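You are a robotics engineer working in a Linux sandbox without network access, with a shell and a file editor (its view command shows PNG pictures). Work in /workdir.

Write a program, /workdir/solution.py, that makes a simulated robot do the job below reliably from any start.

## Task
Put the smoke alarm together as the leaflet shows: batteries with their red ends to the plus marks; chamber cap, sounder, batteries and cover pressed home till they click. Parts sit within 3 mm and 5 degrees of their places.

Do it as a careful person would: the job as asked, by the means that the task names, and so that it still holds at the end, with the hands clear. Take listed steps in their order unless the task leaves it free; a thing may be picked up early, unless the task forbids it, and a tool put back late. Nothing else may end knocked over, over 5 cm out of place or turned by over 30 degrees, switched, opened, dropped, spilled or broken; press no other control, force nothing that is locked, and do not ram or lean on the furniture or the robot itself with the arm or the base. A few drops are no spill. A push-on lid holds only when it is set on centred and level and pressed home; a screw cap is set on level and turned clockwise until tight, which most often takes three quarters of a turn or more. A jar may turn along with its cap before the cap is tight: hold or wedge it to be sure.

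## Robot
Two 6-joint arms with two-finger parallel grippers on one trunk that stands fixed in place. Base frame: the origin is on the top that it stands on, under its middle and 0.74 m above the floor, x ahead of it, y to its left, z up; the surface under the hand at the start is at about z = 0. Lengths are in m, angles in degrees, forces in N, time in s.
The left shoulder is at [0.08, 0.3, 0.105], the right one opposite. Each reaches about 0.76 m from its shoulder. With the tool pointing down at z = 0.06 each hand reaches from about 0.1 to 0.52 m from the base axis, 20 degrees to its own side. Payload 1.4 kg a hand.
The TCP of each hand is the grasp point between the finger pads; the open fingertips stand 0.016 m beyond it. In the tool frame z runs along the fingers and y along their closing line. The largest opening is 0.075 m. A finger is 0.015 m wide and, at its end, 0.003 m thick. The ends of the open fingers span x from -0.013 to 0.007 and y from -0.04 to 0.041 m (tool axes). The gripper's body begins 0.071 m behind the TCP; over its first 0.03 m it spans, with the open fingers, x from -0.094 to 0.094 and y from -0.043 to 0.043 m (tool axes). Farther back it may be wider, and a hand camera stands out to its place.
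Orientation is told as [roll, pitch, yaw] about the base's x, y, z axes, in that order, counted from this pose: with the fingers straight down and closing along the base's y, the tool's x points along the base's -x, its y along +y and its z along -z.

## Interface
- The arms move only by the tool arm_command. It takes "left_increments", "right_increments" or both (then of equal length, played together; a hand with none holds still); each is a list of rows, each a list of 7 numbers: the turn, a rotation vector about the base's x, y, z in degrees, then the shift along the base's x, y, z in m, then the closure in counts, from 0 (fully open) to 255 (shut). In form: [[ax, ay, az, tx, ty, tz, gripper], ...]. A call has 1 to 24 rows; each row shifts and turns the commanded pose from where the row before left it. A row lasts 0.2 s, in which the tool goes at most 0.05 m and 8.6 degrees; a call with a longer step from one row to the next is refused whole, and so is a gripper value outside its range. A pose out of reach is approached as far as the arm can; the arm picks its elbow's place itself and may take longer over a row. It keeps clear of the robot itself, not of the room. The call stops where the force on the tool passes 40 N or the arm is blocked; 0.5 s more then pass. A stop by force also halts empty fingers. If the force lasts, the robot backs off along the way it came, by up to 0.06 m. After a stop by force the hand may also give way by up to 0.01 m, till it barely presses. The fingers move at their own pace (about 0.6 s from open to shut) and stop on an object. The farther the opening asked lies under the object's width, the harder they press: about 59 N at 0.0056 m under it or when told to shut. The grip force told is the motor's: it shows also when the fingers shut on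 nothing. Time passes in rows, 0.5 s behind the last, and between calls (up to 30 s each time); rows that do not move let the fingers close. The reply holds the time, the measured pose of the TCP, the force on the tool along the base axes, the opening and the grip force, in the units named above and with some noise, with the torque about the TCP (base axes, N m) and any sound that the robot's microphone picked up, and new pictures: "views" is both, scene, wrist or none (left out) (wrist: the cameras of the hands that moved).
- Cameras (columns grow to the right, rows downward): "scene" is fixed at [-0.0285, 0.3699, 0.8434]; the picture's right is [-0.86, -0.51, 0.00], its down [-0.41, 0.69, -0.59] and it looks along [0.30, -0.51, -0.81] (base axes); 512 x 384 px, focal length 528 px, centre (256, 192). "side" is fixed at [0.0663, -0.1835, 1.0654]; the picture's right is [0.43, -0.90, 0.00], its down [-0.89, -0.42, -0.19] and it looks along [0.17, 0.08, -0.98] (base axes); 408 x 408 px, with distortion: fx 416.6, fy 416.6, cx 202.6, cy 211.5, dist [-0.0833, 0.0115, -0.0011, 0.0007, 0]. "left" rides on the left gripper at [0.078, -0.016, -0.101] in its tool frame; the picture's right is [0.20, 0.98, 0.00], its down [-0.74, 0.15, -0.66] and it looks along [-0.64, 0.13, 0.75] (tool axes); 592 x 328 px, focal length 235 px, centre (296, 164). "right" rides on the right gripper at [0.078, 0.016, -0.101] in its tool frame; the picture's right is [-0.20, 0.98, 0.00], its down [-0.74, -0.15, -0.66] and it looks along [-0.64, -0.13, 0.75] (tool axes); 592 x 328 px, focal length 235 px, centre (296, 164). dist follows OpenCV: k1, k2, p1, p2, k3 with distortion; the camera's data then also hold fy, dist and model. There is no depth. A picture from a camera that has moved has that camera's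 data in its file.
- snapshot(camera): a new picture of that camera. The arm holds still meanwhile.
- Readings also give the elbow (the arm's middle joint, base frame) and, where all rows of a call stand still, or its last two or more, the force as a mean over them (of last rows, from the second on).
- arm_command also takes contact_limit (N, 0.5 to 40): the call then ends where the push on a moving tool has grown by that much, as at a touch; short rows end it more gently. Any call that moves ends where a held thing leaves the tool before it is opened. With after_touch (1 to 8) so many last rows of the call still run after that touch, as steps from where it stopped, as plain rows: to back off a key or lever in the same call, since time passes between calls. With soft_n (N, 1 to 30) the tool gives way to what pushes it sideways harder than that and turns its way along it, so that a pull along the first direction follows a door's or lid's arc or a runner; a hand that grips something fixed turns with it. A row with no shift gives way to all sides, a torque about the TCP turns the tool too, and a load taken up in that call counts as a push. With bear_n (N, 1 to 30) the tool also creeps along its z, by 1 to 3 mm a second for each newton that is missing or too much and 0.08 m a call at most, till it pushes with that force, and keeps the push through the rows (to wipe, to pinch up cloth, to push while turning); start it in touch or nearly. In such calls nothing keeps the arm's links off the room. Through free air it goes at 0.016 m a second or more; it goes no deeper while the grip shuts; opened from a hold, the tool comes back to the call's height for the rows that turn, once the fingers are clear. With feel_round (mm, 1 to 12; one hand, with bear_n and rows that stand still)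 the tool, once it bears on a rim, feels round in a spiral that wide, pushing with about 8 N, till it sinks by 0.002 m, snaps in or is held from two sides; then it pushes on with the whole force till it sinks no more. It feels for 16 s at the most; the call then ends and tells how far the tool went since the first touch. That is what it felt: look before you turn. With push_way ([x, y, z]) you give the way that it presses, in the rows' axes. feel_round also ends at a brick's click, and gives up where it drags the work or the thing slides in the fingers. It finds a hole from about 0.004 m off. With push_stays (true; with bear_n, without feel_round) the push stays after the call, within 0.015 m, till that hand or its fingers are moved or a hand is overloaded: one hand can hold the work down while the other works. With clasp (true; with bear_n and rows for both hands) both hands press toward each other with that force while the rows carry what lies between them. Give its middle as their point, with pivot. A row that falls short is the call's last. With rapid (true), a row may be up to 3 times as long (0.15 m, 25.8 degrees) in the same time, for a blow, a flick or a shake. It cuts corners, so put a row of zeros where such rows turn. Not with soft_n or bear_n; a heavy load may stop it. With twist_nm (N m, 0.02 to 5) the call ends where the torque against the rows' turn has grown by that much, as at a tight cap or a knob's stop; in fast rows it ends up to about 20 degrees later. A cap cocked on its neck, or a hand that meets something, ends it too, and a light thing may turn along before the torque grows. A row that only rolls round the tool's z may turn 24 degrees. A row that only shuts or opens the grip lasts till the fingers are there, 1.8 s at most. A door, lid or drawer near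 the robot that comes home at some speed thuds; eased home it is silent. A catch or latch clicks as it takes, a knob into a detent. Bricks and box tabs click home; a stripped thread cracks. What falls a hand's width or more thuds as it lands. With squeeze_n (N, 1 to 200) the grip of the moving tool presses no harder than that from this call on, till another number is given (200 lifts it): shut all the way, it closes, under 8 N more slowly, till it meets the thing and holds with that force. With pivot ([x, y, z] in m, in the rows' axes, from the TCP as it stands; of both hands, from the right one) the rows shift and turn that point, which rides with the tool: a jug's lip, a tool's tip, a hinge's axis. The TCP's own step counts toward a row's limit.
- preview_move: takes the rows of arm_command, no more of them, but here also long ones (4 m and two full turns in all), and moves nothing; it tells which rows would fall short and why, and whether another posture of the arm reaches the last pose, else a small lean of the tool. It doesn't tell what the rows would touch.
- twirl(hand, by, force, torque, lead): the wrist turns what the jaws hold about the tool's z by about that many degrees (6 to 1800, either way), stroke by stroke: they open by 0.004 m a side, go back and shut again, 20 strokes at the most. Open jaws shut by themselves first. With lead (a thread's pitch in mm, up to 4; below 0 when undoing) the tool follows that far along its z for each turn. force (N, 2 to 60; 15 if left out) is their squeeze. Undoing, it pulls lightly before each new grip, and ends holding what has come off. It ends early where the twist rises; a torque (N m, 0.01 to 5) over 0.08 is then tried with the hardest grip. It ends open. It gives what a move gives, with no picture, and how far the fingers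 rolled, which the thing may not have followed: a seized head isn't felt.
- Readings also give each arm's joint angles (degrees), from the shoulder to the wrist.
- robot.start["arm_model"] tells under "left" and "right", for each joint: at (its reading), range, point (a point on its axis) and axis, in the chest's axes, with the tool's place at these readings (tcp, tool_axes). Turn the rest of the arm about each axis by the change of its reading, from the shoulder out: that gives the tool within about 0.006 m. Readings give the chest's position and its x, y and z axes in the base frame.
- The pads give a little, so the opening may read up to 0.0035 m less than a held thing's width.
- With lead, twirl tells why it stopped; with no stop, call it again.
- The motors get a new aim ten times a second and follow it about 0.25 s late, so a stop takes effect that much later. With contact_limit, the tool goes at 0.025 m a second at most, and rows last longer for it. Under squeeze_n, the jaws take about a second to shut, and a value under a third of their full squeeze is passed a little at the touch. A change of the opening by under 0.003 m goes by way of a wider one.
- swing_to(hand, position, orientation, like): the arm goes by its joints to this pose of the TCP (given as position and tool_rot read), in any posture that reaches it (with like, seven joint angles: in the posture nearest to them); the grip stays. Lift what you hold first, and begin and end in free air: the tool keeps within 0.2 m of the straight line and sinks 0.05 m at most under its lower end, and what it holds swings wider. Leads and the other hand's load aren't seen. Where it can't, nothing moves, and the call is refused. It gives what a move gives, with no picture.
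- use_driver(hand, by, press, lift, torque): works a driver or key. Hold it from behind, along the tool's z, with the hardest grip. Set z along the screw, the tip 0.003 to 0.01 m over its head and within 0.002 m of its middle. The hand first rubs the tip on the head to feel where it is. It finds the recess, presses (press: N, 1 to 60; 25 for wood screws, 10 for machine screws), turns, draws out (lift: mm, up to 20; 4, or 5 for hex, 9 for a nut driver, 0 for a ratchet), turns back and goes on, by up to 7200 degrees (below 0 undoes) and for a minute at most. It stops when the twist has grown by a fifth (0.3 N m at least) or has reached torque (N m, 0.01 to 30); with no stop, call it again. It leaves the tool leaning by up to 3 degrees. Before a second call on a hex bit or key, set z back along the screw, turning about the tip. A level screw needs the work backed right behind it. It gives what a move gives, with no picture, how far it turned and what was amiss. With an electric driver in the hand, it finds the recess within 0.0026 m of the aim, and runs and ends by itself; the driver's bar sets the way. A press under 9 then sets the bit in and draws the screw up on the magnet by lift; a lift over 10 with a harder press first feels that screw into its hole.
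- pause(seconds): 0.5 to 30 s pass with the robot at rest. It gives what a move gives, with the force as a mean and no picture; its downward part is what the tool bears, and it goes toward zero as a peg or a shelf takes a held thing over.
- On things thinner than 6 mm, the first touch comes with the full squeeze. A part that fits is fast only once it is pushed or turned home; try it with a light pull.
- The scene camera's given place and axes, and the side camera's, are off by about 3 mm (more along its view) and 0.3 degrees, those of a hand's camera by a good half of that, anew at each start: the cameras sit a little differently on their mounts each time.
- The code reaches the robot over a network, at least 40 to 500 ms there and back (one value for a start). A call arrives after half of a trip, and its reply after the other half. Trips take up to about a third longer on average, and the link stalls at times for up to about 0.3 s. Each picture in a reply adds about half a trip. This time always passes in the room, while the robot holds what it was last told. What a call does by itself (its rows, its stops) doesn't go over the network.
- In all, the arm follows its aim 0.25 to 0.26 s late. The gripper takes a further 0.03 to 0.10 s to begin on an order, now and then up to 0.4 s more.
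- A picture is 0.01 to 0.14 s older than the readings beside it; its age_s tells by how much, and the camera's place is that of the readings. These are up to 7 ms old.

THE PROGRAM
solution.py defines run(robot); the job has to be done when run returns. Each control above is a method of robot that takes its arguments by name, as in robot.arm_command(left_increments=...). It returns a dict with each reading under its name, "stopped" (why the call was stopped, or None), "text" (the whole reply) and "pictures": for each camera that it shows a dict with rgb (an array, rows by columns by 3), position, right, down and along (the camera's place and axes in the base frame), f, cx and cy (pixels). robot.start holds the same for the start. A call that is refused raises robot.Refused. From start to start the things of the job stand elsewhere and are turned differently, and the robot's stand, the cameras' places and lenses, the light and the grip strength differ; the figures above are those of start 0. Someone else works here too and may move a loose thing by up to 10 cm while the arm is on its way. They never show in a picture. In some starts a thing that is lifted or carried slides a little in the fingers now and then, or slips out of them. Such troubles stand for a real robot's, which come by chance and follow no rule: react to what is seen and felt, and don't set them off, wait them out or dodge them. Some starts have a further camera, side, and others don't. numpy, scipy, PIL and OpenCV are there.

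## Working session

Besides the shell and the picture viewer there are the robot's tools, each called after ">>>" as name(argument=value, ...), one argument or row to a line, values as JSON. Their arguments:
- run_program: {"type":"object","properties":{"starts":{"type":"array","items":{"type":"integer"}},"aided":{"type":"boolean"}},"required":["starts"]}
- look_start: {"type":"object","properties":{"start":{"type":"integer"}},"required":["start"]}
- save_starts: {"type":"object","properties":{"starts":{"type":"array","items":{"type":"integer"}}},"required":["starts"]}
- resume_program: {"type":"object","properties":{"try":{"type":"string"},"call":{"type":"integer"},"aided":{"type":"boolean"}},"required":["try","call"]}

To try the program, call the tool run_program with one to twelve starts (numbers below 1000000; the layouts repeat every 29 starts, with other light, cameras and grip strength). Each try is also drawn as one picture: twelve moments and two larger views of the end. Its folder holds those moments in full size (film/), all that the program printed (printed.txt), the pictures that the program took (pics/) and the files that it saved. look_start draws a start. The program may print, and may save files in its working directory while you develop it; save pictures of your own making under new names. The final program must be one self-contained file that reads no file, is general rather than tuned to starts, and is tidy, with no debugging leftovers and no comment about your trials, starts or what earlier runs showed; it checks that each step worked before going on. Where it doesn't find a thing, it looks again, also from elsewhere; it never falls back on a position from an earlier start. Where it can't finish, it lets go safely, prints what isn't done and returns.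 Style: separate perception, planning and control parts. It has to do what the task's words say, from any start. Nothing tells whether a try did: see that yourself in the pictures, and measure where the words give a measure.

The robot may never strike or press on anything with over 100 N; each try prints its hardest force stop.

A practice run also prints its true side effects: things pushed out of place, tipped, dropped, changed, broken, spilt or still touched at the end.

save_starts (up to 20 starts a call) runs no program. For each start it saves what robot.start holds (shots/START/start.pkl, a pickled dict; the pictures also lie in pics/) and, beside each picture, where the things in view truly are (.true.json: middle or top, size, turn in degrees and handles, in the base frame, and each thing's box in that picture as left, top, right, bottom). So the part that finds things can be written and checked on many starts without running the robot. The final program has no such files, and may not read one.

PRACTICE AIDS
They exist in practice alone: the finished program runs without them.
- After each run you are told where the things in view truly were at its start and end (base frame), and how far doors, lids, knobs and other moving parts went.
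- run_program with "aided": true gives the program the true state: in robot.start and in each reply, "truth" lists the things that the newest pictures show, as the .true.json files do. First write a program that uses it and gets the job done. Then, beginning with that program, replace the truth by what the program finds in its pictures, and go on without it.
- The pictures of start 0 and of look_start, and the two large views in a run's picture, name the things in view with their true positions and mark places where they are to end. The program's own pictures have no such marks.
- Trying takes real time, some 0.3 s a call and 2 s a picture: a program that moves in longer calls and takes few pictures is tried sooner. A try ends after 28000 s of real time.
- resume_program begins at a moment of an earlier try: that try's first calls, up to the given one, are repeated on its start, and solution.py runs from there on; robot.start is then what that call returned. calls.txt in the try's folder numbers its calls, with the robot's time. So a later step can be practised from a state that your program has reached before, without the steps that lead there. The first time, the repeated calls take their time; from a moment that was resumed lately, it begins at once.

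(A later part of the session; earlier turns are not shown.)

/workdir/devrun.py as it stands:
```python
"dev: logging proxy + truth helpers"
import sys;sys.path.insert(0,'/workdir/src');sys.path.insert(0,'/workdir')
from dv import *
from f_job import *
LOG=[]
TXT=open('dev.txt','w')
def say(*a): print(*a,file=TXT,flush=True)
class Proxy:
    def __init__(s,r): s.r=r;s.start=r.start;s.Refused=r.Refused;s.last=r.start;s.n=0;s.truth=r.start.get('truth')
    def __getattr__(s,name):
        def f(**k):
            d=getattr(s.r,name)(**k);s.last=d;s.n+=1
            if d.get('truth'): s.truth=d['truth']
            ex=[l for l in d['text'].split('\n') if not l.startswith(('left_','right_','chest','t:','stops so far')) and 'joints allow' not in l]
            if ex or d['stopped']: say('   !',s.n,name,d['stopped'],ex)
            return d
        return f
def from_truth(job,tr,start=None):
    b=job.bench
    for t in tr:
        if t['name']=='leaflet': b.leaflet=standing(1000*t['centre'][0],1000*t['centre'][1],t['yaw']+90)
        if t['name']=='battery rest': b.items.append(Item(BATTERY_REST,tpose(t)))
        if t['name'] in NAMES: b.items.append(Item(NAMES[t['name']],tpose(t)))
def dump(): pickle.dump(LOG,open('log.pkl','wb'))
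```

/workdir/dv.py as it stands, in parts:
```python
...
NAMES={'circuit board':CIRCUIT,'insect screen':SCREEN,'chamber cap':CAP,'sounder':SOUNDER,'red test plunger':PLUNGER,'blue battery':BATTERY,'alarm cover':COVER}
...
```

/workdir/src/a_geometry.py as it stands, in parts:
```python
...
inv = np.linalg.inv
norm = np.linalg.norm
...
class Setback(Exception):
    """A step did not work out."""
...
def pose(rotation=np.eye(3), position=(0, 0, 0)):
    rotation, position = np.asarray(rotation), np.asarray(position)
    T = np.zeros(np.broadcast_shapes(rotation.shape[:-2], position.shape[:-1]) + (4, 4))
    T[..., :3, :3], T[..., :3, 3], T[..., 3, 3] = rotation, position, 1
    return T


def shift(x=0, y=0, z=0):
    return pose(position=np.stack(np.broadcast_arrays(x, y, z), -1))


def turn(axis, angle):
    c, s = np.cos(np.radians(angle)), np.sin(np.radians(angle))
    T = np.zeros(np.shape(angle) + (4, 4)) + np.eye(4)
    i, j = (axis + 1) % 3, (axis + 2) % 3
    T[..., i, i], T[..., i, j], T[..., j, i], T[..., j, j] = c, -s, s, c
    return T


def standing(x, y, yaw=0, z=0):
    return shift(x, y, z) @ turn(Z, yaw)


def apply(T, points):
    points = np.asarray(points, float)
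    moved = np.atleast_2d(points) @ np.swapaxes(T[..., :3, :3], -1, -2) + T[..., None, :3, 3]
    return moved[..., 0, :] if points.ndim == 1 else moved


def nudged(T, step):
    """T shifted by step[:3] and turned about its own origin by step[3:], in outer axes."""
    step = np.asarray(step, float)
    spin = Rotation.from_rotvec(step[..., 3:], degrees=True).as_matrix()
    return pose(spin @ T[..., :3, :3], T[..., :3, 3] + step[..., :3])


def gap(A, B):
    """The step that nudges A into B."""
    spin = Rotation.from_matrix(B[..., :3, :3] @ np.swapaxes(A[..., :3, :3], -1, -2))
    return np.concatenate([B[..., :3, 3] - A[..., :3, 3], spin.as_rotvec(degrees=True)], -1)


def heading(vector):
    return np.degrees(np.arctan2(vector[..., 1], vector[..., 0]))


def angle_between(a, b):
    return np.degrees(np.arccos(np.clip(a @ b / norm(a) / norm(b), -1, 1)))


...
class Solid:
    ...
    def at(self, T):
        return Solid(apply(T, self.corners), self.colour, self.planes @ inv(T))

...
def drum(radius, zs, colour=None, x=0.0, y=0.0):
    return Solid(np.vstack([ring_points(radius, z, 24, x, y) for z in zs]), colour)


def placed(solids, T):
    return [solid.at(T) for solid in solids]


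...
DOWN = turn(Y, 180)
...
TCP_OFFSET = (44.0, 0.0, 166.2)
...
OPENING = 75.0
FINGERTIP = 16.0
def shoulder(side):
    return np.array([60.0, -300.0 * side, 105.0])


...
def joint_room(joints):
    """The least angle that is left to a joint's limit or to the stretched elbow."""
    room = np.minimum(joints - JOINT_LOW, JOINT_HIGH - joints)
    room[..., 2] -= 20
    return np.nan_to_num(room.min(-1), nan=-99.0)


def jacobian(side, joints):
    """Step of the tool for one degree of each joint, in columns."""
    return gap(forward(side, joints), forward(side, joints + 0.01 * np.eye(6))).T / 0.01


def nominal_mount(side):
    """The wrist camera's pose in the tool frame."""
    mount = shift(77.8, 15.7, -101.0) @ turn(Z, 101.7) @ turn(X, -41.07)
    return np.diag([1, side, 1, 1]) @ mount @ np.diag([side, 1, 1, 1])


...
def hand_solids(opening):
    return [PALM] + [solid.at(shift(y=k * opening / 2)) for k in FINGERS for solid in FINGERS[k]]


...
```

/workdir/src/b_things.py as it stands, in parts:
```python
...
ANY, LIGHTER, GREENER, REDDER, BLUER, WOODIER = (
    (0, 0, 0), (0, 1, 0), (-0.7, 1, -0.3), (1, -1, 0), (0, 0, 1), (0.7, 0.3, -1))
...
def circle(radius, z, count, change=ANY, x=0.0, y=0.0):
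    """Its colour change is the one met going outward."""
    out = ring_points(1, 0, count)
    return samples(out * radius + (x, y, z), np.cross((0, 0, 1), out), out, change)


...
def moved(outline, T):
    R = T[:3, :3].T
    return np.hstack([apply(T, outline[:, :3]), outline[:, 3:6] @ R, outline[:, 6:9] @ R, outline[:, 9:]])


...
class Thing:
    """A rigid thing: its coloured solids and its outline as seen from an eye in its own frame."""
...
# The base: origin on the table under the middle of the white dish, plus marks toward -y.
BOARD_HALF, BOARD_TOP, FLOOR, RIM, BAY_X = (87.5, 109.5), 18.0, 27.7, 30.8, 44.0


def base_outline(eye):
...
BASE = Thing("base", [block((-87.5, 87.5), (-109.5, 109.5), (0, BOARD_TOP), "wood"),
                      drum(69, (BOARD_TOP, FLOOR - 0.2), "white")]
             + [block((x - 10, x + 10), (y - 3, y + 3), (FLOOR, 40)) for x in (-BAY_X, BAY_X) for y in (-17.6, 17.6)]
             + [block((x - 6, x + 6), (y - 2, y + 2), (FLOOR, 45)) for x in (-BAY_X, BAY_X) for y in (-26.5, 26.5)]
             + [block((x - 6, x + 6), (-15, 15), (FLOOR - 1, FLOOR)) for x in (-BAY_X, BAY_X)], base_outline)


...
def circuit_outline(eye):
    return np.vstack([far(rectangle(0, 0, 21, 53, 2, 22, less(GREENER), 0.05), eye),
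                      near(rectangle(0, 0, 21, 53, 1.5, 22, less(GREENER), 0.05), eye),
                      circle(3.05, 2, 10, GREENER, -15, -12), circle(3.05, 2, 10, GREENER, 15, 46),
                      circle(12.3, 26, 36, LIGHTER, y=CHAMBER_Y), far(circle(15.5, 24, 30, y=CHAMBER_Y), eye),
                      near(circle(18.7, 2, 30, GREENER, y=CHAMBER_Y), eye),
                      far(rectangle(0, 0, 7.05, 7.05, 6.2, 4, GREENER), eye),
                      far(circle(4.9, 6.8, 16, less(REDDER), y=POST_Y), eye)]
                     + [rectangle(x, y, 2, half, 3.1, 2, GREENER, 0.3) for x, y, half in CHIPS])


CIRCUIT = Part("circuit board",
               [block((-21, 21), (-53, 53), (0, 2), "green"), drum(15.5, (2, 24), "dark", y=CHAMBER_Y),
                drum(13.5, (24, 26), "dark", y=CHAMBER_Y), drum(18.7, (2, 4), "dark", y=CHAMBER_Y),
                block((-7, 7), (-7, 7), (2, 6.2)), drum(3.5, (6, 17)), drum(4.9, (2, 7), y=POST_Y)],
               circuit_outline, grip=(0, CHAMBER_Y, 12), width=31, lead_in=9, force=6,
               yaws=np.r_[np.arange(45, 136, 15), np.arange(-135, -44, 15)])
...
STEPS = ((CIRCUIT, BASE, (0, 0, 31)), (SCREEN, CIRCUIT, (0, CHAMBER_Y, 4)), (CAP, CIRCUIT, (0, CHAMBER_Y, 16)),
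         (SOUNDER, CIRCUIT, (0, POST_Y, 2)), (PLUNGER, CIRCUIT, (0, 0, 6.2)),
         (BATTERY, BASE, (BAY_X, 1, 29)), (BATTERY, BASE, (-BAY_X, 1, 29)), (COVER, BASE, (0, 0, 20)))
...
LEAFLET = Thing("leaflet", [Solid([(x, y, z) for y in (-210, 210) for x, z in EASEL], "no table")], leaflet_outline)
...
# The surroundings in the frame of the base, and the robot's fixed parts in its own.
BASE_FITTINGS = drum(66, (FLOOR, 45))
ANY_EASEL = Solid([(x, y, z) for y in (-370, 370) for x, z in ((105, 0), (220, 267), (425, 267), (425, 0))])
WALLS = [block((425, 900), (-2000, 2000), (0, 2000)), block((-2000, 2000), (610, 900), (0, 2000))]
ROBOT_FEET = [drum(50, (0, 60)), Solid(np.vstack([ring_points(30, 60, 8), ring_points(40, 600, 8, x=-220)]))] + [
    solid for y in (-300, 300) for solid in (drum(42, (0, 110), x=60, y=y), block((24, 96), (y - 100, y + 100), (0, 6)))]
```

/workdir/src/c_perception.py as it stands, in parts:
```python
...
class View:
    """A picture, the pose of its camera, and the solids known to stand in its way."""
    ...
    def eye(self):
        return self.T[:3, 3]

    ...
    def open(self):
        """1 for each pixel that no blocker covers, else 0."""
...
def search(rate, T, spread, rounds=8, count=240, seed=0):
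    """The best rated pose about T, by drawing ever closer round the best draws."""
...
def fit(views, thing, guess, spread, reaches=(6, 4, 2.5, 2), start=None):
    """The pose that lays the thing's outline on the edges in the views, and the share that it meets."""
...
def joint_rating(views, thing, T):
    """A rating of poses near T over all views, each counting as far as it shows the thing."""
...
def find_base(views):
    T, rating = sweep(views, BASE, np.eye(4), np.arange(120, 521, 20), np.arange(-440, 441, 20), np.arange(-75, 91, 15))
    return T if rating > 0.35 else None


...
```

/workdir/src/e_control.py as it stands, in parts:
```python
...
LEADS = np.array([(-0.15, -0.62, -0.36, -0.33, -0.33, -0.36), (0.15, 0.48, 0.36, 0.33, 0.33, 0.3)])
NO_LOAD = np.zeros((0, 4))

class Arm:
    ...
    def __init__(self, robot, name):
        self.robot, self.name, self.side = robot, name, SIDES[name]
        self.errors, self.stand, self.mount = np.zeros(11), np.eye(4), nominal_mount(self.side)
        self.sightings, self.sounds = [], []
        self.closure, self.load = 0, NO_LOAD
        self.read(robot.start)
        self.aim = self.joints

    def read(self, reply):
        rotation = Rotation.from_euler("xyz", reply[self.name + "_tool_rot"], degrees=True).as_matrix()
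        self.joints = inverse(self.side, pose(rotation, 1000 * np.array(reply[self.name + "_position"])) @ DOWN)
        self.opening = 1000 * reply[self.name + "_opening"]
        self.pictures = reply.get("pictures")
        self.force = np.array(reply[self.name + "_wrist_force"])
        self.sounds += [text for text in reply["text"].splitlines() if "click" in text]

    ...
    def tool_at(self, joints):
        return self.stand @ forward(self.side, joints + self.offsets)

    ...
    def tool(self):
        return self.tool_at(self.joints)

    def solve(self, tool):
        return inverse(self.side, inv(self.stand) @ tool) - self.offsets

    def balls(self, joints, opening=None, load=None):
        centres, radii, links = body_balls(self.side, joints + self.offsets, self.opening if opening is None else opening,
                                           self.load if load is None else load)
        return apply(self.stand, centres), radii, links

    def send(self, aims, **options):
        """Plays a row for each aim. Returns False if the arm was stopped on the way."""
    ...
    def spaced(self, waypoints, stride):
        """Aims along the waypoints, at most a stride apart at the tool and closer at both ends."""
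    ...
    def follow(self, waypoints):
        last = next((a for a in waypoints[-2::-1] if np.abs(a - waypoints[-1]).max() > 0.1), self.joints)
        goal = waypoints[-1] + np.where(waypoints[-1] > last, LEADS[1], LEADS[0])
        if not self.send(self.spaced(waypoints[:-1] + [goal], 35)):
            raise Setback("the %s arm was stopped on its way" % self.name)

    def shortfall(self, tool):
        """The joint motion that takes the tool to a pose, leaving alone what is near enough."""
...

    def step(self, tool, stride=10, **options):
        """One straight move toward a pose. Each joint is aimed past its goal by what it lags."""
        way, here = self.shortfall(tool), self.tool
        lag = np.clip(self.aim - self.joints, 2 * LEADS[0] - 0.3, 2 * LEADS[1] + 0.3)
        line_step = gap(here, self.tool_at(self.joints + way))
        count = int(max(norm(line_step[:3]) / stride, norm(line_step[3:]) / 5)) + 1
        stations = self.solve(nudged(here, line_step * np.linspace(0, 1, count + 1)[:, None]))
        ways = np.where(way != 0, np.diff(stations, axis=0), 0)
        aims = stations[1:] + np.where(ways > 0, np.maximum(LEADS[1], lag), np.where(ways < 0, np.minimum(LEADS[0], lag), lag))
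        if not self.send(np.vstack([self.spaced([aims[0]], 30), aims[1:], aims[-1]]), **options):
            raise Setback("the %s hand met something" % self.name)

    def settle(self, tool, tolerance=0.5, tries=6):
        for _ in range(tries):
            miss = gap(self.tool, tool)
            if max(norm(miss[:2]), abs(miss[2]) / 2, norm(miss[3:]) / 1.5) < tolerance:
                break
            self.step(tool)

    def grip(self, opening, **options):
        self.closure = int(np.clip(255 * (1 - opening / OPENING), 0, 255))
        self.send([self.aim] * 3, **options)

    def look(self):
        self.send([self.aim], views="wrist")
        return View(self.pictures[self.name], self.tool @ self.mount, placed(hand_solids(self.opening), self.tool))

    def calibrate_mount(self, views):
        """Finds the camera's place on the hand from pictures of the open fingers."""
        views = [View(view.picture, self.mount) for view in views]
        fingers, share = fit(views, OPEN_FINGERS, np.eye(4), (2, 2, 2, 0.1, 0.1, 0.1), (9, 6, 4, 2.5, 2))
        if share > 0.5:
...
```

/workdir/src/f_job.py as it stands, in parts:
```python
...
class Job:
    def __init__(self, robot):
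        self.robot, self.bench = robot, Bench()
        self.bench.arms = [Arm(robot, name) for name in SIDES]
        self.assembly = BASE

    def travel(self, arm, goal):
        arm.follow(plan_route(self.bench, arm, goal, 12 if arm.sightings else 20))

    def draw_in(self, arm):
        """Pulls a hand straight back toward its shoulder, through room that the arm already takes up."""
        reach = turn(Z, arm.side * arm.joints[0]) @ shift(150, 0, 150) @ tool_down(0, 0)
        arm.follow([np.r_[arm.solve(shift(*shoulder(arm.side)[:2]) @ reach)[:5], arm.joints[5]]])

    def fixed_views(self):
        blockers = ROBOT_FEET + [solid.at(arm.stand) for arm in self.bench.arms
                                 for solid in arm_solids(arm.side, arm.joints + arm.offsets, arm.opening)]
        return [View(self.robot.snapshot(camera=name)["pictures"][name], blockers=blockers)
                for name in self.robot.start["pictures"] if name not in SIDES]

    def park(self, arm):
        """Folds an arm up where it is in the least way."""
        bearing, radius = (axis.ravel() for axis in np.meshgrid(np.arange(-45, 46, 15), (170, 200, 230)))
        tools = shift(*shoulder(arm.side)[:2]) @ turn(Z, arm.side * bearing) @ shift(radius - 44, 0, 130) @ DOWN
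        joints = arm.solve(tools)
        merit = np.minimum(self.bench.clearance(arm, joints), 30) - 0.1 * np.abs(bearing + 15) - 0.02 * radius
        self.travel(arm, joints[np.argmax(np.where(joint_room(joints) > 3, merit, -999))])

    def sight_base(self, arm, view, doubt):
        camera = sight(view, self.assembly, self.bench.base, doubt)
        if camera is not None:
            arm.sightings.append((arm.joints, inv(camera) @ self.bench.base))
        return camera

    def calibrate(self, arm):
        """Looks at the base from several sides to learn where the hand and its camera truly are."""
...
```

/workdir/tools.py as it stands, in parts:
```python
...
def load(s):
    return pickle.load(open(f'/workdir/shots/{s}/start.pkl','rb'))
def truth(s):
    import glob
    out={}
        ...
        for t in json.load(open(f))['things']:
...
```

```bash
cd /workdir; cat > src/d_planning.py <<'E'
from c_perception import *  # BUILD-DROP


# =============================================================================
# Planning
# =============================================================================

CRUISE = 58.0
PITCHES = (0, 10, 20)


class Item:
    """A part or an obstacle, with its pose if that is known."""

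    def __init__(self, thing, T=None):
        self.thing, self.T, self.fitted = thing, T, False


class Bench:
    """What is known of the room."""

    def __init__(self):
        self.base, self.leaflet, self.items, self.arms = None, None, [], []

    def fitted(self):
        return [item for item in self.items if item.fitted]

    def assembly(self):
        """The base with all that has been fitted to it, as one thing."""
        members = [(BASE, np.eye(4))] + [(item.thing, inv(self.base) @ item.T) for item in self.fitted()]
        return Thing("alarm", [solid for thing, T in members for solid in placed(thing.solids, T)],
                     lambda eye: np.vstack([moved(thing.outline(apply(inv(T), eye)), T)
                                            for thing, T in members if thing in (BASE, CIRCUIT)]))

    def seat(self, host, place):
        return next((item.T for item in self.fitted() if item.thing is host), self.base) @ shift(*place)

    def easel(self):
        """The leaflet's easel, or all the room that it may take up while it has not been seen."""
        return ANY_EASEL.at(self.base) if self.leaflet is None else LEAFLET.solids[0].at(self.leaflet)

    def solids(self, without=None):
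        """The base and all items."""
        return placed(BASE.solids, self.base) + [solid for item in self.items if item is not without and item.T is not None
                                                 for solid in placed(item.thing.solids, item.T)]

    def clearance(self, arm, joints, opening=None, load=None, without=None):
        """The gap between an arm and everything else, for each row of joint angles."""
        centres, radii, links = arm.balls(joints, opening, load)
        gaps = centres[..., Z] - radii + np.where(radii < 12, 10, 0)
        for solid, margin in zip(placed(WALLS, self.base) + [self.easel()], (0, np.where(links < 2, -20, 0), 10)):
            gaps = np.minimum(gaps, solid.clearance(centres) - radii - margin)
        gaps, hand = gaps.min(-1), links >= 2
        low, high = centres[..., hand, :].reshape(-1, 3).min(0) - 90, centres[..., hand, :].reshape(-1, 3).max(0) + 90
        for solid, margin in [(solid, 12) for solid in ROBOT_FEET] + [(solid, 0) for solid in self.solids(without)]:
            if (solid.corners.max(0) > low).all() and (solid.corners.min(0) < high).all():
                gaps = np.minimum(gaps, (solid.clearance(centres[..., hand, :]) - radii[hand]).min(-1) - margin)
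        big = radii > 9
        own = norm(centres[..., big & (links == 4), None, :] - centres[..., None, links == 0, :], axis=-1)
        gaps = np.minimum(gaps, (own - radii[big & (links == 4), None] - radii[links == 0]).min((-1, -2)) + 12)
        for other in self.arms:
            if other is not arm:
                theirs, sizes, _ = other.balls(other.joints)
                apart = norm(centres[..., big, None, :] - theirs[sizes > 9], axis=-1) - radii[big, None] - sizes[sizes > 9]
                gaps = np.minimum(gaps, apart.min((-1, -2)) - 20)
        return gaps


def load_balls(part, T):
    """Balls that cover the underside of a part at T."""
    corners = np.vstack([solid.corners for solid in part.solids])
    grid = np.mgrid[-72:73:18, -72:73:18].reshape(2, -1).T
    inner = np.c_[grid, np.ones(len(grid))]
    inner = inner[np.min([solid.clearance(inner) for solid in part.solids], 0) < 0]
    rim = corners[corners[:, Z] < 2]
    return np.vstack([np.c_[apply(T, inner + (0, 0, 9.5)), np.full(len(inner), 10.5)], np.c_[apply(T, rim), np.zeros(len(rim))]])


def between(start, end, step=2.5):
    count = int(np.abs((end - start) * (1, 1, 1, 0.7, 0.7, 0.35)).max() / step) + 1
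    return start + (end - start) * np.linspace(0, 1, count + 1)[:, None]


def leaning(arm, tools, most=30):
    """Joint angles for tool poses, each leaning outward as little as brings it within reach."""
    tools = np.asarray(tools)
    across = turn(Z, heading(apply(tools, -np.array(TCP_OFFSET)) - shoulder(arm.side)))[..., :3, Y]
    joints = arm.solve(tools)
    for lean in range(3, most + 1, 3):
        short = joint_room(joints) <= 4
        if short.any():
            joints = np.where(short[..., None], arm.solve(nudged(tools, np.concatenate([0 * across, -lean * across], -1))), joints)
    return joints


def underside(arm, joints):
    """The height of the lowest point of the hand and its load."""
    centres, radii, _ = arm.balls(joints)
    return (centres[..., Z] - radii).min(-1)


def withdrawn(arm, joints, radius, height):
    """The joint angles with the hand drawn in to the radius and its underside up to the height, or None."""
    T = arm.tool_at(joints)
    way = (apply(T, -np.array(TCP_OFFSET)) - shoulder(arm.side)) * (1, 1, 0)
    T = shift(*way * min(0, radius / norm(way) - 1)) @ T
    for _ in range(2):
        T = shift(z=max(0, height - underside(arm, joints))) @ T
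        joints = leaning(arm, T)
        if joint_room(joints) < 1:
            return None
    return joints


def plan_route(bench, arm, goal, margin=12):
    """Joint waypoints from where the arm is to the goal, over anything loose and as direct as is safe."""
    ends = np.array([arm.joints, goal])
    gaps, heights, places = bench.clearance(arm, ends), underside(arm, ends), arm.tool_at(ends)[:, :2, 3]
    known = {}

    def free(a, b):
        key = (a.tobytes(), b.tobytes())
        if key not in known:
            path = between(a, b)
            away = np.abs(path[:, None] - ends).max(-1)
            aside = norm(arm.tool_at(path)[:, None, :2, 3] - places, axis=-1)
            known[key] = ((underside(arm, path) >= np.minimum(CRUISE, (heights - 12 + aside).min(-1))).all()
                          and (bench.clearance(arm, path) >= np.minimum(margin, (gaps - 3 + 0.2 * away).min(-1))).all())
        return known[key]

    def way_out(joints, radius, height):
        via = withdrawn(arm, joints, radius, height)
        for corner in (joints, withdrawn(arm, joints, 999, height), withdrawn(arm, joints, radius, 0)):
            if via is not None and corner is not None and free(joints, corner) and free(corner, via):
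                return [corner, via]

    options = [(radius, height) for radius in (999, 380, 320, 260, 210, 170) for height in (0, 66, 80, 100, 125, 155)]
    for radius, height in sorted(options, key=lambda option: option[1] + max(0, 400 - option[0]) / 3):
        out, back = way_out(ends[0], radius, height), way_out(goal, radius, height)
        if out and back:
            a, b = out[-1], back[-1]
            for corner in (a, np.r_[a[0], b[1:]], np.r_[b[0], a[1:]]):
                if free(a, corner) and free(corner, b):
                    return out + [corner] + back[::-1] + [goal]
    vias = np.random.default_rng(0).uniform((-40, -45, 60, 0, 90, -100), (110, 30, 150, 40, 90, 100), (400, 6))
    vias[:, 3] += 180 - vias[:, 1] - vias[:, 2] - 10
    vias = vias[joint_room(vias) > 3]
    vias = vias[bench.clearance(arm, vias) > margin]
    firsts, lasts = ([via for via in vias[np.argsort(norm(vias - end, axis=1))[:60]] if free(end, via)][:12] for end in ends)
    for a, b in sorted(((a, b) for a in firsts for b in lasts), key=lambda pair: norm(pair[0] - pair[1])):
        if free(a, b):
            return [a, b, goal]
    raise Setback("no free way for the %s arm" % arm.name)


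def tool_down(yaw, pitch=0):
    """The tool's orientation; a positive pitch swings the fingers away from the camera."""
    return turn(Z, yaw) @ turn(Y, -np.asarray(pitch)) @ DOWN


def viewpoints(bench, arm, target, distances, margin):
    """Reachable joint angles from which the wrist camera sees the target clear of the fingers."""
    bearing = heading(target - shoulder(arm.side))
    grid = np.meshgrid(np.arange(-100, 101, 25), (-10, 0, 15, 30, 45), distances, (-25, 0, 25))
    spin, pitch, distance, aside = (axis.ravel() for axis in grid)
    R = turn(Z, bearing) @ turn(Y, -pitch) @ tool_down(spin)
    sight = (arm.mount @ turn(Y, aside) @ turn(X, 14))[:, :3, Z]
    tools = pose(R[:, :3, :3], target) @ pose(position=-arm.mount[:3, 3] - distance[:, None] * sight)
    joints = arm.solve(tools)
    joints = joints[joint_room(joints) > 5]
    joints = joints[underside(arm, joints) > CRUISE]
    return joints[bench.clearance(arm, joints) > margin] if len(joints) else joints


def grips(part, pitch):
    """Poses of the tool in the frame of a part that it holds."""
    return shift(*part.grip) @ tool_down(part.yaws, pitch) @ shift(-3, 0, -FINGERTIP)


def ease(bench, arm, item, tools, opening):
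    """How easily each tool pose is reached from above; -inf where it is out of the question."""
    joints = np.array([arm.solve(tools), leaning(arm, shift(z=15) @ tools, 6), leaning(arm, shift(z=CRUISE) @ tools)])
    room = joint_room(joints).min(0)
    merit, near_enough = np.full(len(tools), -np.inf), room > 4
    if near_enough.any():
        joints = joints[:, near_enough]
        gaps = bench.clearance(arm, joints, opening, np.zeros((0, 4)), item).min(0)
        merit[near_enough] = np.where(gaps > 1.5, np.minimum(gaps, 7) + np.minimum(joint_room(joints[0]), 12) / 3
                                      - 0.015 * np.abs(joints[0, :, 5]), -np.inf)
    return merit


def pick_ease(bench, arm, item, T, pitch):
    """For each grip, how easily the part is taken up or set down at T, and with which opening."""
    openings = np.minimum(item.thing.width + np.array([24, 16, 10]), OPENING)
    merits = np.array([ease(bench, arm, item, T @ grips(item.thing, pitch), opening) for opening in openings]) - [[0], [2], [5]]
    return merits.max(0), openings[merits.argmax(0)]


class Transfer:
    """A way for an arm to take an item from where it lies to a goal."""

    def __init__(self, arm, item, grip, opening, goal, merit):
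        self.arm, self.item, self.grip, self.opening, self.goal, self.merit = arm, item, grip, opening, goal, merit


def plan_transfer(bench, arm, item, start, goal):
    """The best transfer of an item from start to goal, or None. A round part may turn on the way."""
    part, plans = item.thing, []
    for pitch in PITCHES:
        take, openings = pick_ease(bench, arm, item, start, pitch)
        if take.max() > -np.inf:
            put = ease(bench, arm, item, goal @ grips(part, pitch), part.width + 7)
            merits = take[:, None] + put + np.where(np.eye(len(put), dtype=bool) | part.round, -0.3 * pitch, -np.inf)
            i, j = np.unravel_index(merits.argmax(), merits.shape)
            plans.append(Transfer(arm, item, grips(part, pitch)[i], openings[i],
                                  goal @ turn(Z, part.yaws[j] - part.yaws[i]), merits[i, j]))
    return max((plan for plan in plans if plan.merit > -np.inf), key=lambda plan: plan.merit, default=None)


def free_spots(bench, arm, item):
    """Places on the table near the base with room for an item, those best in the arm's reach first."""
    x, y = (axis.ravel() for axis in np.meshgrid(np.arange(-280, 141, 35), np.arange(-420, 421, 35)))
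    spots = apply(bench.base, np.c_[x, y, np.full(len(x), 3)])
    room = np.min([solid.clearance(spots) for solid in bench.solids(item) + ROBOT_FEET + [bench.easel()]], 0) - item.thing.radius
    cost = (np.abs(norm((spots - shoulder(arm.side))[:, :2], axis=1) - 320) + 0.4 * norm(spots - item.T[:3, 3], axis=1)
            - 2 * np.minimum(room, 40))
    return [spot[:2] for spot, free in zip(spots[np.argsort(cost)], room[np.argsort(cost)]) if free > 15]


def plan_relay(bench, arm, item, seat):
    """A transfer by either arm to a place from which the given arm can take the item to its seat."""
    carriers = [other for other in sorted(bench.arms, key=lambda other: other is not arm)
                if max(pick_ease(bench, other, item, item.T, pitch)[0].max() for pitch in PITCHES) > -np.inf]
    for spot in free_spots(bench, arm, item)[:25] if carriers else []:
        plans = []
        for yaw in [0] if item.thing.round else range(0, 360, 45):
            T = standing(*spot, yaw)
            second = plan_transfer(bench, arm, item, T, seat)
            firsts = [plan_transfer(bench, carrier, item, item.T, T) for carrier in carriers] if second else []
            plans += [(first.merit + second.merit + 4 * (first.arm is arm), first) for first in firsts if first]
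        if plans:
            return max(plans, key=lambda plan: plan[0])[1]
    raise Setback("the %s is out of reach" % item.thing.name)
E
python3 - <<'E'
s=open('/workdir/src/b_things.py').read()
s=s.replace("BASE_FITTINGS = drum(66, (FLOOR, 45))\n","")
s=s.replace("""(FLOOR - 1, FLOOR)) for x in (-BAY_X, BAY_X)], base_outline)""","""(FLOOR - 1, FLOOR)) for x in (-BAY_X, BAY_X)]
             + [drum(2.4, (FLOOR, 40), x=x, y=y) for x, y in PINS], base_outline)""")
s=s.replace("BOARD_HALF, BOARD_TOP, FLOOR, RIM, BAY_X = (87.5, 109.5), 18.0, 27.7, 30.8, 44.0\n","BOARD_HALF, BOARD_TOP, FLOOR, RIM, BAY_X = (87.5, 109.5), 18.0, 27.7, 30.8, 44.0\nPINS = ((-15, -12), (15, 46))\n")
s=s.replace("""                      circle(3.05, 2, 10, GREENER, -15, -12), circle(3.05, 2, 10, GREENER, 15, 46),
""","""                      *[circle(3.05, 2, 10, GREENER, x, y) for x, y in PINS],
""")
open('/workdir/src/b_things.py','w').write(s)
s=open('/workdir/src/e_control.py').read()
s=s.replace("NO_LOAD =","# The joints' stiffness, in N mm for each degree.\nSTIFFNESS = np.radians([80, 80, 80, 10, 10, 10]) * 1000\nNO_LOAD =")
s=s.replace("        self.aim = self.joints\n\n    def read","        self.aim, self.strain = self.joints, np.zeros(6)\n\n    def read")
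s=s.replace("                self.aim = self.joints\n                return False","                self.aim, self.strain = self.joints, np.zeros(6)\n                return False")
a=s.index('    def step(');b=s.index('    def settle(')
s=s[:a]+'''    def step(self, tool, force=0, stride=10, **options):
        """One straight move toward a pose, pressing down with the force if the hand is held up.

        Each joint is aimed past its goal by what it lags and by what the force bends it.
        """
        way, here = self.shortfall(tool), self.tool
        lag = np.clip(self.aim - self.strain - self.joints, 2 * LEADS[0] - 0.3, 2 * LEADS[1] + 0.3) * (not force)
        line_step = gap(here, self.tool_at(self.joints + way))
        count = int(max(norm(line_step[:3]) / stride, norm(line_step[3:]) / 5)) + 1
        stations = self.solve(nudged(here, line_step * np.linspace(0, 1, count + 1)[:, None]))
        if not np.isfinite(stations).all():
            raise Setback("out of the %s arm's reach" % self.name)
        ways = np.where(way != 0, np.diff(stations, axis=0), 0)
        self.strain = -force * np.degrees(jacobian(self.side, self.joints + self.offsets)[Z]) / STIFFNESS
        aims = self.strain + stations[1:] + np.where(
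            ways > 0, np.maximum(LEADS[1], lag), np.where(ways < 0, np.minimum(LEADS[0], lag), lag))
        if not self.send(np.vstack([self.spaced([aims[0]], 8), aims[1:], aims[-1]]), **options):
            raise Setback("the %s hand met something" % self.name)

'''+s[b:]
s=s.replace('''        goal = waypoints[-1] + np.where''','''        self.strain = np.zeros(6)
        goal = waypoints[-1] + np.where''')
s=s.replace('''    def grip(self, opening, **options):
        self.closure = int(np.clip(255 * (1 - opening / OPENING), 0, 255))
        self.send([self.aim] * 3, **options)
''','''    def grip(self, opening, **options):
        closure = int(np.clip(255 * (1 - opening / OPENING), 0, 255))
        if closure != self.closure:
            self.closure = closure
            self.send([self.aim] * 3, **options)

    def hold(self, part, T):
        """Notes that the hand holds a part, at T in the tool's frame."""
        self.part, self.held, self.load = part, T, load_balls(part, T) if part else NO_LOAD
''')
s=s.replace("        self.closure, self.load = 0, NO_LOAD\n","        self.closure = 0\n        self.hold(None, None)\n")
s=s.replace('''        return View(self.pictures[self.name], self.tool @ self.mount, placed(hand_solids(self.opening), self.tool))
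''','''        return View(self.pictures[self.name], self.tool @ self.mount, placed(hand_solids(self.opening), self.tool))

    def anchor(self, camera):
        """Shifts the arm's model so that the camera is where it has been seen to be."""
        self.stand = camera @ inv(self.tool @ self.mount) @ self.stand
''')
open('/workdir/src/e_control.py','w').write(s)
E
cat > t.py <<'E'
from devrun import *
B=pickle.load(open('tmp/boards.pkl','rb'))
class Rb: pass
for s in range(29):
    r=Rb();r.start=load(s);job=Job(r);b=job.bench;b.base=B[s][0];from_truth(job,truth(s))
    if b.leaflet is None: b.leaflet=B[s][1]
    for a in b.arms: a.joints=a.solve(shift(*shoulder(a.side)[:2])@turn(Z,-15*a.side)@shift(150,0,130)@DOWN)
    a=min(b.arms,key=lambda a:norm(shoulder(a.side)-b.base[:3,3]));o=[];t0=time.time()
    for part,host,place in STEPS:
        its=[i for i in b.items if i.thing is part and not i.fitted]
        if not its: o.append('?');continue
        it=its[0];seat=b.seat(host,place);p=plan_transfer(b,a,it,it.T,seat)
        pit=lambda p:round(angle_between(p.grip[:3,2],np.array([0,0,-1.])))
        if p: o.append('%d/%.0f'%(pit(p),p.merit))
        else:
            try: p=plan_relay(b,a,it,seat);o.append('R%s%d'%('m' if p.arm is a else 'h',pit(p)))
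            except Setback as e: o.append('FAIL')
        it.T=seat;it.fitted=True
    print(s,a.name,*o,'%.1fs'%(time.time()-t0))
E
python3 t.py
```

```text
0 right 0/21 20/10 0/20 0/18 0/18 0/16 20/10 20/13 1.9s
1 right 0/20 0/16 0/20 FAIL Rh0 10/12 FAIL 0/21 2.8s
2 right 0/19 0/17 Rh0 0/19 Rh0 Rm0 0/15 0/22 5.1s
3 right 0/20 0/17 20/15 0/18 20/15 0/16 0/10 20/15 2.1s
4 right 0/15 0/18 0/20 20/12 0/20 0/17 0/16 0/21 2.1s
5 left 0/21 0/18 0/21 0/18 0/21 10/14 FAIL 20/15 2.3s
6 left 0/21 0/18 0/18 0/18 0/21 0/10 0/18 Rh0 2.8s
7 left 0/20 0/18 0/17 0/18 0/21 FAIL FAIL Rh0 2.8s
8 right Rh0 20/12 0/20 0/19 Rh0 10/14 0/16 0/22 5.5s
9 right 10/18 20/6 20/15 0/19 Rh0 10/14 Rm0 0/21 5.5s
10 left 0/21 0/18 0/20 10/13 0/21 0/14 0/17 20/15 1.8s
11 right Rh0 0/18 0/21 Rh0 0/20 0/17 0/17 0/20 5.9s
12 right 0/21 FAIL 0/21 0/18 0/22 0/17 Rm0 0/22 4.7s
13 right 20/14 0/17 Rh0 0/19 0/21 0/13 10/14 0/22 3.1s
14 right 0/21 0/17 0/21 0/19 0/21 FAIL 10/14 0/21 2.2s
15 right Rh0 0/18 0/21 Rh0 Rh0 Rm0 0/17 0/22 9.1s
16 right Rh20 0/18 0/21 Rh0 0/21 0/14 0/17 0/21 4.3s
17 right Rh0 0/17 Rh0 0/19 0/20 FAIL 0/17 20/15 5.9s
18 right Rh0 0/18 20/15 20/6 Rh0 0/17 FAIL 0/22 5.1s
19 right Rh0 0/13 0/17 0/19 0/21 FAIL 0/17 0/22 4.9s
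20 left 0/22 0/18 0/21 0/18 0/21 0/17 0/16 0/18 2.0s
21 right Rh0 Rh0 Rh0 0/18 0/21 0/15 Rm0 0/21 8.2s
22 right 0/20 0/18 0/21 Rh0 0/20 0/16 0/16 0/22 2.2s
23 right FAIL 20/11 0/21 0/19 0/21 0/16 0/17 0/21 2.2s
24 right 0/19 0/15 Rh0 0/15 20/15 Rm0 Rm10 0/22 5.9s
25 right 0/15 20/10 0/21 0/19 0/21 0/17 0/17 0/21 2.1s
26 left 0/21 0/18 0/21 0/18 0/20 Rh0 0/14 20/15 4.2s
27 right 0/21 0/13 0/19 0/19 0/20 0/16 FAIL 0/22 1.9s
28 right 0/21 0/10 0/20 Rh0 0/21 0/15 0/16 0/22 1.9s
```

```bash
cd /workdir; cat >> src/f_job.py <<'E'

    def hands_over(self, arm):
        """Makes room for an arm by parking the other."""
        if arm is not self.working:
            if self.working is not None:
                self.park(self.working)
            self.working = arm
        if not arm.sightings:
            self.calibrate(arm)

    def close_look(self, arm, item, doubt):
        """Corrects the pose of a loose part from the wrist camera."""
        view = arm.look()
        view.blockers += self.bench.solids(item)
        T, share = locate(view, item.thing, item.T, doubt)
        note("look", item, view, T, share)
        if share < 0.45:
            item.T = None
            raise Setback("the %s is not where it was" % item.thing.name)
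        item.T = T

    def pick(self, plan):
        arm, item, part = plan.arm, plan.item, plan.item.thing
        self.hands_over(arm)
        arm.grip(plan.opening)
        self.travel(arm, leaning(arm, shift(z=CRUISE + 4 - part.grip[Z]) @ item.T @ plan.grip))
        self.close_look(arm, item, 12)
        arm.step(arm.tool_at(leaning(arm, shift(z=part.height + 6 - part.grip[Z]) @ item.T @ plan.grip)))
        self.close_look(arm, item, 3)
        arm.step(shift(z=2) @ item.T @ plan.grip)
        self.close_look(arm, item, 1.5)
        arm.settle(item.T @ plan.grip, 0.7)
        arm.grip(0)
        if abs(arm.opening + 1.6 - part.width) > 2.5:
            raise Setback("the hand missed the %s" % part.name)
        arm.hold(part, inv(arm.tool) @ item.T)
        item.T = None
        arm.step(arm.tool_at(leaning(arm, shift(z=18) @ arm.tool)))
        self.check_hold(arm, arm.look(), 1)

    def check_hold(self, arm, view, trust):
        """Measures how the part sits in the fingers."""
        T, share = locate_held(View(view.picture, arm.mount, hand_solids(arm.opening)), arm.part, arm.held)
        note("hold", arm, view, T, share)
        if trust:
            arm.hold(arm.part, T)

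    def release(self, arm, item):
        item.T = arm.tool @ arm.held
        arm.grip(min(item.thing.width + 7, OPENING))
        arm.hold(None, None)
        arm.step(arm.tool_at(leaning(arm, shift(z=item.thing.height + 8 - item.thing.grip[Z]) @ arm.tool)))

    def set_down(self, plan):
        arm, item = plan.arm, plan.item
        self.travel(arm, leaning(arm, shift(z=20) @ plan.goal @ inv(arm.held)))
        self.lower(arm, plan.goal, 8, -10)
        self.release(arm, item)

    def height(self, arm, goal):
        return (inv(goal) @ arm.tool @ arm.held)[Z, 3]

    def lower(self, arm, goal, first, last):
        """Lowers the held part toward a goal from the first height on, until it rests on something."""
        arm.step(shift(z=first) @ goal @ inv(arm.held))
        stalls = 0
        while stalls < 2 and self.height(arm, goal) > last:
            before = self.height(arm, goal)
            arm.step(shift(z=before - 2.5) @ goal @ inv(arm.held), force=2 * stalls)
            stalls = stalls + 1 if before - self.height(arm, goal) < 0.7 else 0
            note("lower", arm, goal)

    def take_bearings(self, arm):
        """Ties the arm's model to the base as the camera sees it, and looks where the circuit board lies."""
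        view = arm.look()
        if arm.part:
            view.blockers += placed(arm.part.solids, arm.tool @ arm.held)
        camera = sight(view, self.bench.assembly(), self.bench.base, 3)
        note("bearings", arm, view, camera)
        if camera is not None:
            arm.anchor(camera)
            view = View(view.picture, camera, placed(view.blockers, camera @ inv(view.T)))
        return view

    def insert(self, plan):
        arm, item, part, seat = plan.arm, plan.item, plan.item.thing, plan.goal
        hovers = leaning(arm, shift(z=np.arange(part.lead_in + 12, 95, 4)) @ seat @ inv(arm.held))
        self.travel(arm, hovers[np.argmax(self.bench.clearance(arm, hovers) > 7)])
        self.check_hold(arm, self.take_bearings(arm), 0)
        arm.step(shift(z=part.lead_in + 4) @ seat @ inv(arm.held))
        self.check_hold(arm, self.take_bearings(arm), 0)
        arm.settle(shift(z=part.lead_in + 2) @ seat @ inv(arm.held), 0.4)
        self.lower(arm, seat, part.lead_in, -6)
        self.check_hold(arm, self.take_bearings(arm), 0)
        clicks = len(arm.sounds)
        for force in range(4, part.force + 1, 4):
            arm.step(shift(z=self.height(arm, seat) - 1) @ seat @ inv(arm.held), force=force)
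            note("press %d" % force, arm, seat)
            if len(arm.sounds) > clicks:
                break
        arm.step(arm.tool, force=1)
        self.check_hold(arm, self.take_bearings(arm), 0)
        note("seated", arm, seat)
        self.release(arm, item)
        item.T, item.fitted = seat, True
        view = self.take_bearings(arm)
        view.blockers += self.bench.solids(item) if part is not CIRCUIT else []
        T, share = fit([view], part, seat, (2, 2, 2, 1, 1, 1))
        note("look", item, view, T, share)
        if part is CIRCUIT:
            item.T = T

    def install(self, part, host, place):
        arm, seat = self.main, self.bench.seat(host, place)
        item = min((item for item in self.bench.items if item.thing is part and not item.fitted),
                   key=lambda item: norm(item.T[:3, 3] - seat[:3, 3]))
        plan = plan_transfer(self.bench, arm, item, item.T, seat)
        if plan is None:
            relay = plan_relay(self.bench, arm, item, seat)
            self.pick(relay)
            self.set_down(relay)
            self.hands_over(arm)
            plan = plan_transfer(self.bench, arm, item, item.T, seat)
        self.pick(plan)
        self.insert(plan)
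E
cat >> src/c_perception.py <<'E'


def locate(view, part, T, doubt):
    """The pose of a part that stands near T, and the share of its outline that the view bears out."""
    start = T
    if doubt > 2:
        start, _ = search(joint_rating([view], part, T), T, doubt * np.array([1, 1, 0.2, 0, 0, 0 if part.round else 0.5]))
    spread = (doubt + 2, doubt + 2, min(doubt, 4) + 1, 0.2, 0.2, 0.01 if part.round else doubt)
    return fit([view], part, T, spread, start=start)


def locate_held(view, part, T):
    """The same for a part in the fingers, with the view and the poses in the tool's frame."""
    return fit([view], part, T, (1.5, 1.5, 0.5, 0.3, 1, 0.01 if part.round else 1.5))
E
python3 - <<'E'
s=open('/workdir/src/f_job.py').read()
s=s.replace("        self.assembly = BASE\n","        self.main = self.working = None\n").replace("sight(view, self.assembly, self.bench.base, doubt)","sight(view, self.bench.assembly(), self.bench.base, doubt)")
s=s.replace("# BUILD-DROP\n","# BUILD-DROP\nfrom notes import note  # BUILD-DROP\n",1)
open('/workdir/src/f_job.py','w').write(s)
E
cat > src/notes.py <<'E'
"dev only: lines with note( are dropped by build.py"
HOOK=[None]
def note(*a):
    if HOOK[0]: HOOK[0](*a)
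E
cat >> devrun.py <<'E'
import notes
def hook(R,job):
    def tr(th,T):
        c=[t for t in (R.truth or []) if NAMES.get(t['name']) is th]
        if not c: return ''
        t=min(c,key=lambda t:norm(1000*np.array(t['centre'])-T[:3,3]));return 'true %s yaw %s tilt %s'%(apply(inv(job.bench.base),1000*np.array(t['centre'])).round(1),t['yaw'],t['tilt'])
    def keep(tag,name,v,T,**k): LOG.append(dict(tag=tag,name=name,pic=v.picture,C=v.T,blockers=[(s.corners.astype(np.float32),s.planes.astype(np.float32)) for s in v.blockers],T=T,n=R.n,base=job.bench.base,fitted=[(i.thing.name,i.T) for i in job.bench.fitted()],**k))
    def f(tag,*a):
        if tag=='look':
            it,v,T,sh=a;say(R.n,'look',it.thing.name,gap(it.T,T),'%.2f'%sh,tr(it.thing,T) if it.fitted else '');keep(tag,it.thing.name,v,T,guess=it.T)
        elif tag=='hold':
            arm,v,T,sh=a;say(R.n,' hold',gap(arm.held,T),'%.2f'%sh,'at',T[:3,3],'open %.1f'%arm.opening);keep(tag,arm.part.name,v,T,guess=arm.held,mount=arm.mount,opening=arm.opening)
        elif tag=='bearings':
            arm,v,C=a;say(R.n,' bearings',None if C is None else gap(arm.tool,C@inv(arm.mount)));keep(tag,arm.part and arm.part.name,v,C)
        elif len(a)==2 and isinstance(a[0],Arm):
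            arm,goal=a;say(R.n,'  ',tag,gap(np.eye(4),inv(job.bench.base)@arm.tool@arm.held@inv(goal)@job.bench.base@shift(*(inv(job.bench.base)@goal)[:3,3])@inv(shift(*(inv(job.bench.base)@goal)[:3,3])))[3:],(inv(job.bench.base)@arm.tool@arm.held-inv(job.bench.base)@goal)[:3,3],'F',arm.force)
        else: say(R.n,tag,*a)
    notes.HOOK[0]=f
E
cat > solution.py <<'E'
import sys; sys.path.insert(0,'/workdir')
from devrun import *
import traceback
def run(robot):
    R=Proxy(robot);job=Job(R);from_truth(job,robot.start['truth']);b=job.bench;hook(R,job)
    try:
        for a in b.arms: job.draw_in(a)
        V=job.fixed_views();b.base=find_base(V)
        a=job.main=min(b.arms,key=lambda a:norm(shoulder(a.side)-b.base[:3,3]))
        job.hands_over(a);say(a.name,'cal',a.errors,gap(nominal_mount(a.side),a.mount),R.n)
        for st in STEPS:
            say('=====',st[0].name);job.install(*st)
    except Exception: say(traceback.format_exc())
    finally: dump()
E
```

```text
(no output)
```

>>> run_program(
  starts=[4,20,25],
  aided=true,
)

```text
start 4: the program ran to its end; ended at 5 s after 4 calls; force stops 0; side effects: none; picture: runs/013_start4/film.png
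truly, at the start (base frame, m): circuit board middle [0.48, 0.015, 0.013], turned 166.0 degrees; insect screen middle [0.144, -0.084, 0.005], turned -27.0 degrees; red test plunger middle [0.457, -0.073, 0.022], turned 55.0 degrees; chamber cap middle [0.343, 0.083, 0.006], turned -125.0 degrees; sounder middle [0.328, 0.151, 0.008], turned -165.0 degrees; blue battery middle [0.282, -0.044, 0.007], turned 102.0 degrees; blue battery middle [0.126, -0.156, 0.007], turned 21.0 degrees; alarm cover middle [0.379, -0.525, 0.027], turned -91.0 degrees; battery rest middle [0.265, -0.375, 0.006], turned -90.0 degrees; leaflet middle [0.618, -0.268, 0.133], turned -90.0 degrees
truly, at the end (base frame, m): circuit board middle [0.48, 0.015, 0.013], turned 166.0 degrees; insect screen middle [0.144, -0.084, 0.005], turned -27.0 degrees; red test plunger middle [0.457, -0.073, 0.022], turned 55.0 degrees; chamber cap middle [0.343, 0.083, 0.006], turned -125.0 degrees; sounder middle [0.328, 0.151, 0.008], turned -165.0 degrees; blue battery middle [0.282, -0.044, 0.007], turned 102.0 degrees; blue battery middle [0.126, -0.156, 0.007], turned 21.0 degrees; alarm cover middle [0.379, -0.525, 0.027], turned -91.0 degrees; battery rest middle [0.265, -0.375, 0.006], turned -90.0 degrees; leaflet middle [0.618, -0.268, 0.133], turned -90.0 degrees

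start 20: the program ran to its end; ended at 6 s after 4 calls; force stops 0; side effects: none; picture: runs/013_start20/film.png
truly, at the start (base frame, m): circuit board middle [0.184, 0.497, 0.013], turned -13.0 degrees; insect screen middle [0.38, 0.492, 0.005], turned 24.0 degrees; red test plunger middle [0.263, 0.356, 0.022], turned -156.0 degrees; chamber cap middle [0.176, 0.22, 0.006], turned 33.0 degrees; sounder middle [0.286, 0.545, 0.008], turned -167.0 degrees; blue battery middle [0.372, -0.036, 0.011], turned -115.0 degrees; blue battery middle [0.149, 0.024, 0.007], turned 140.0 degrees; alarm cover middle [0.224, -0.164, 0.027], turned 102.0 degrees; leaflet middle [0.551, 0.267, 0.133], turned -87.0 degrees; battery rest middle [0.371, 0.019, 0.006], turned -114.0 degrees
truly, at the end (base frame, m): circuit board middle [0.184, 0.497, 0.013], turned -13.0 degrees; insect screen middle [0.38, 0.492, 0.005], turned 24.0 degrees; red test plunger middle [0.263, 0.356, 0.022], turned -156.0 degrees; chamber cap middle [0.176, 0.22, 0.006], turned 33.0 degrees; blue battery middle [0.372, -0.036, 0.011], turned -115.0 degrees; blue battery middle [0.149, 0.024, 0.007], turned 140.0 degrees; alarm cover middle [0.224, -0.164, 0.027], turned 102.0 degrees; leaflet middle [0.551, 0.267, 0.133], turned -87.0 degrees; battery rest middle [0.371, 0.019, 0.006], turned -114.0 degrees; white pizza box lid flap middle [0.21, -0.682, 0.002], turned to 0.0 degrees (shut 90.0, open 0.0)
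truly, parts that move: white pizza box lid flap turns from 90 (shut) to 0 (open) degrees: 0 at the start, 0 to 0 on the way, 0 at the end

start 25: the program ran to its end; ended at 5 s after 4 calls; force stops 0; side effects: none; picture: runs/013_start25/film.png
truly, at the start (base frame, m): circuit board middle [0.181, 0.184, 0.013], turned -10.0 degrees; insect screen middle [0.09, -0.034, 0.005], turned -92.0 degrees; red test plunger middle [0.105, -0.111, 0.022], turned 139.0 degrees; chamber cap middle [0.153, -0.17, 0.006], turned 112.0 degrees; sounder middle [0.305, -0.008, 0.008], turned -19.0 degrees; blue battery middle [0.356, -0.494, 0.007], turned 14.0 degrees; blue battery middle [0.421, -0.475, 0.007], turned -60.0 degrees; alarm cover middle [0.266, -0.632, 0.027], turned -90.0 degrees; battery rest middle [0.265, -0.425, 0.006], turned -90.0 degrees; leaflet middle [0.623, -0.183, 0.133], turned -88.0 degrees
truly, at the end (base frame, m): circuit board middle [0.181, 0.184, 0.013], turned -10.0 degrees; insect screen middle [0.09, -0.034, 0.005], turned -92.0 degrees; red test plunger middle [0.105, -0.111, 0.022], turned 139.0 degrees; chamber cap middle [0.153, -0.17, 0.006], turned 112.0 degrees; sounder middle [0.305, -0.008, 0.008], turned -19.0 degrees; blue battery middle [0.356, -0.494, 0.007], turned 14.0 degrees; blue battery middle [0.421, -0.475, 0.007], turned -60.0 degrees; alarm cover middle [0.266, -0.632, 0.027], turned -90.0 degrees; battery rest middle [0.265, -0.425, 0.006], turned -90.0 degrees; leaflet middle [0.623, -0.183, 0.133], turned -88.0 degrees
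```

```bash
cd /workdir; cat runs/013_start4/dev.txt | cut -c1-170
```

```text
   ! 3 snapshot None ['taken']
   ! 4 snapshot None ['taken']
Traceback (most recent call last):
  File "solution.py", line 10, in run
    job.hands_over(a);say(a.name,'cal',a.errors,gap(nominal_mount(a.side),a.mount),R.n)
    ~~~~~~~~~~~~~~^^^
  File "/workdir/src/f_job.py", line 73, in hands_over
    self.calibrate(arm)
    ~~~~~~~~~~~~~~^^^^^
  File "/workdir/src/f_job.py", line 50, in calibrate
    raise Setback("the %s camera cannot make out the base" % arm.name)
a_geometry.Setback: the right camera cannot make out the base
```

```bash
cd /workdir; python3 - <<'E'
s=open('src/d_planning.py').read()
s=s.replace('''    centres, radii, _ = arm.balls(joints)
    return (centres[..., Z] - radii).min(-1)''','''    centres, radii, links = arm.balls(joints)
    return (centres[..., Z] - radii)[..., links >= 2].min(-1)''')
open('src/d_planning.py','w').write(s)
E
```

```text
(no output)
```

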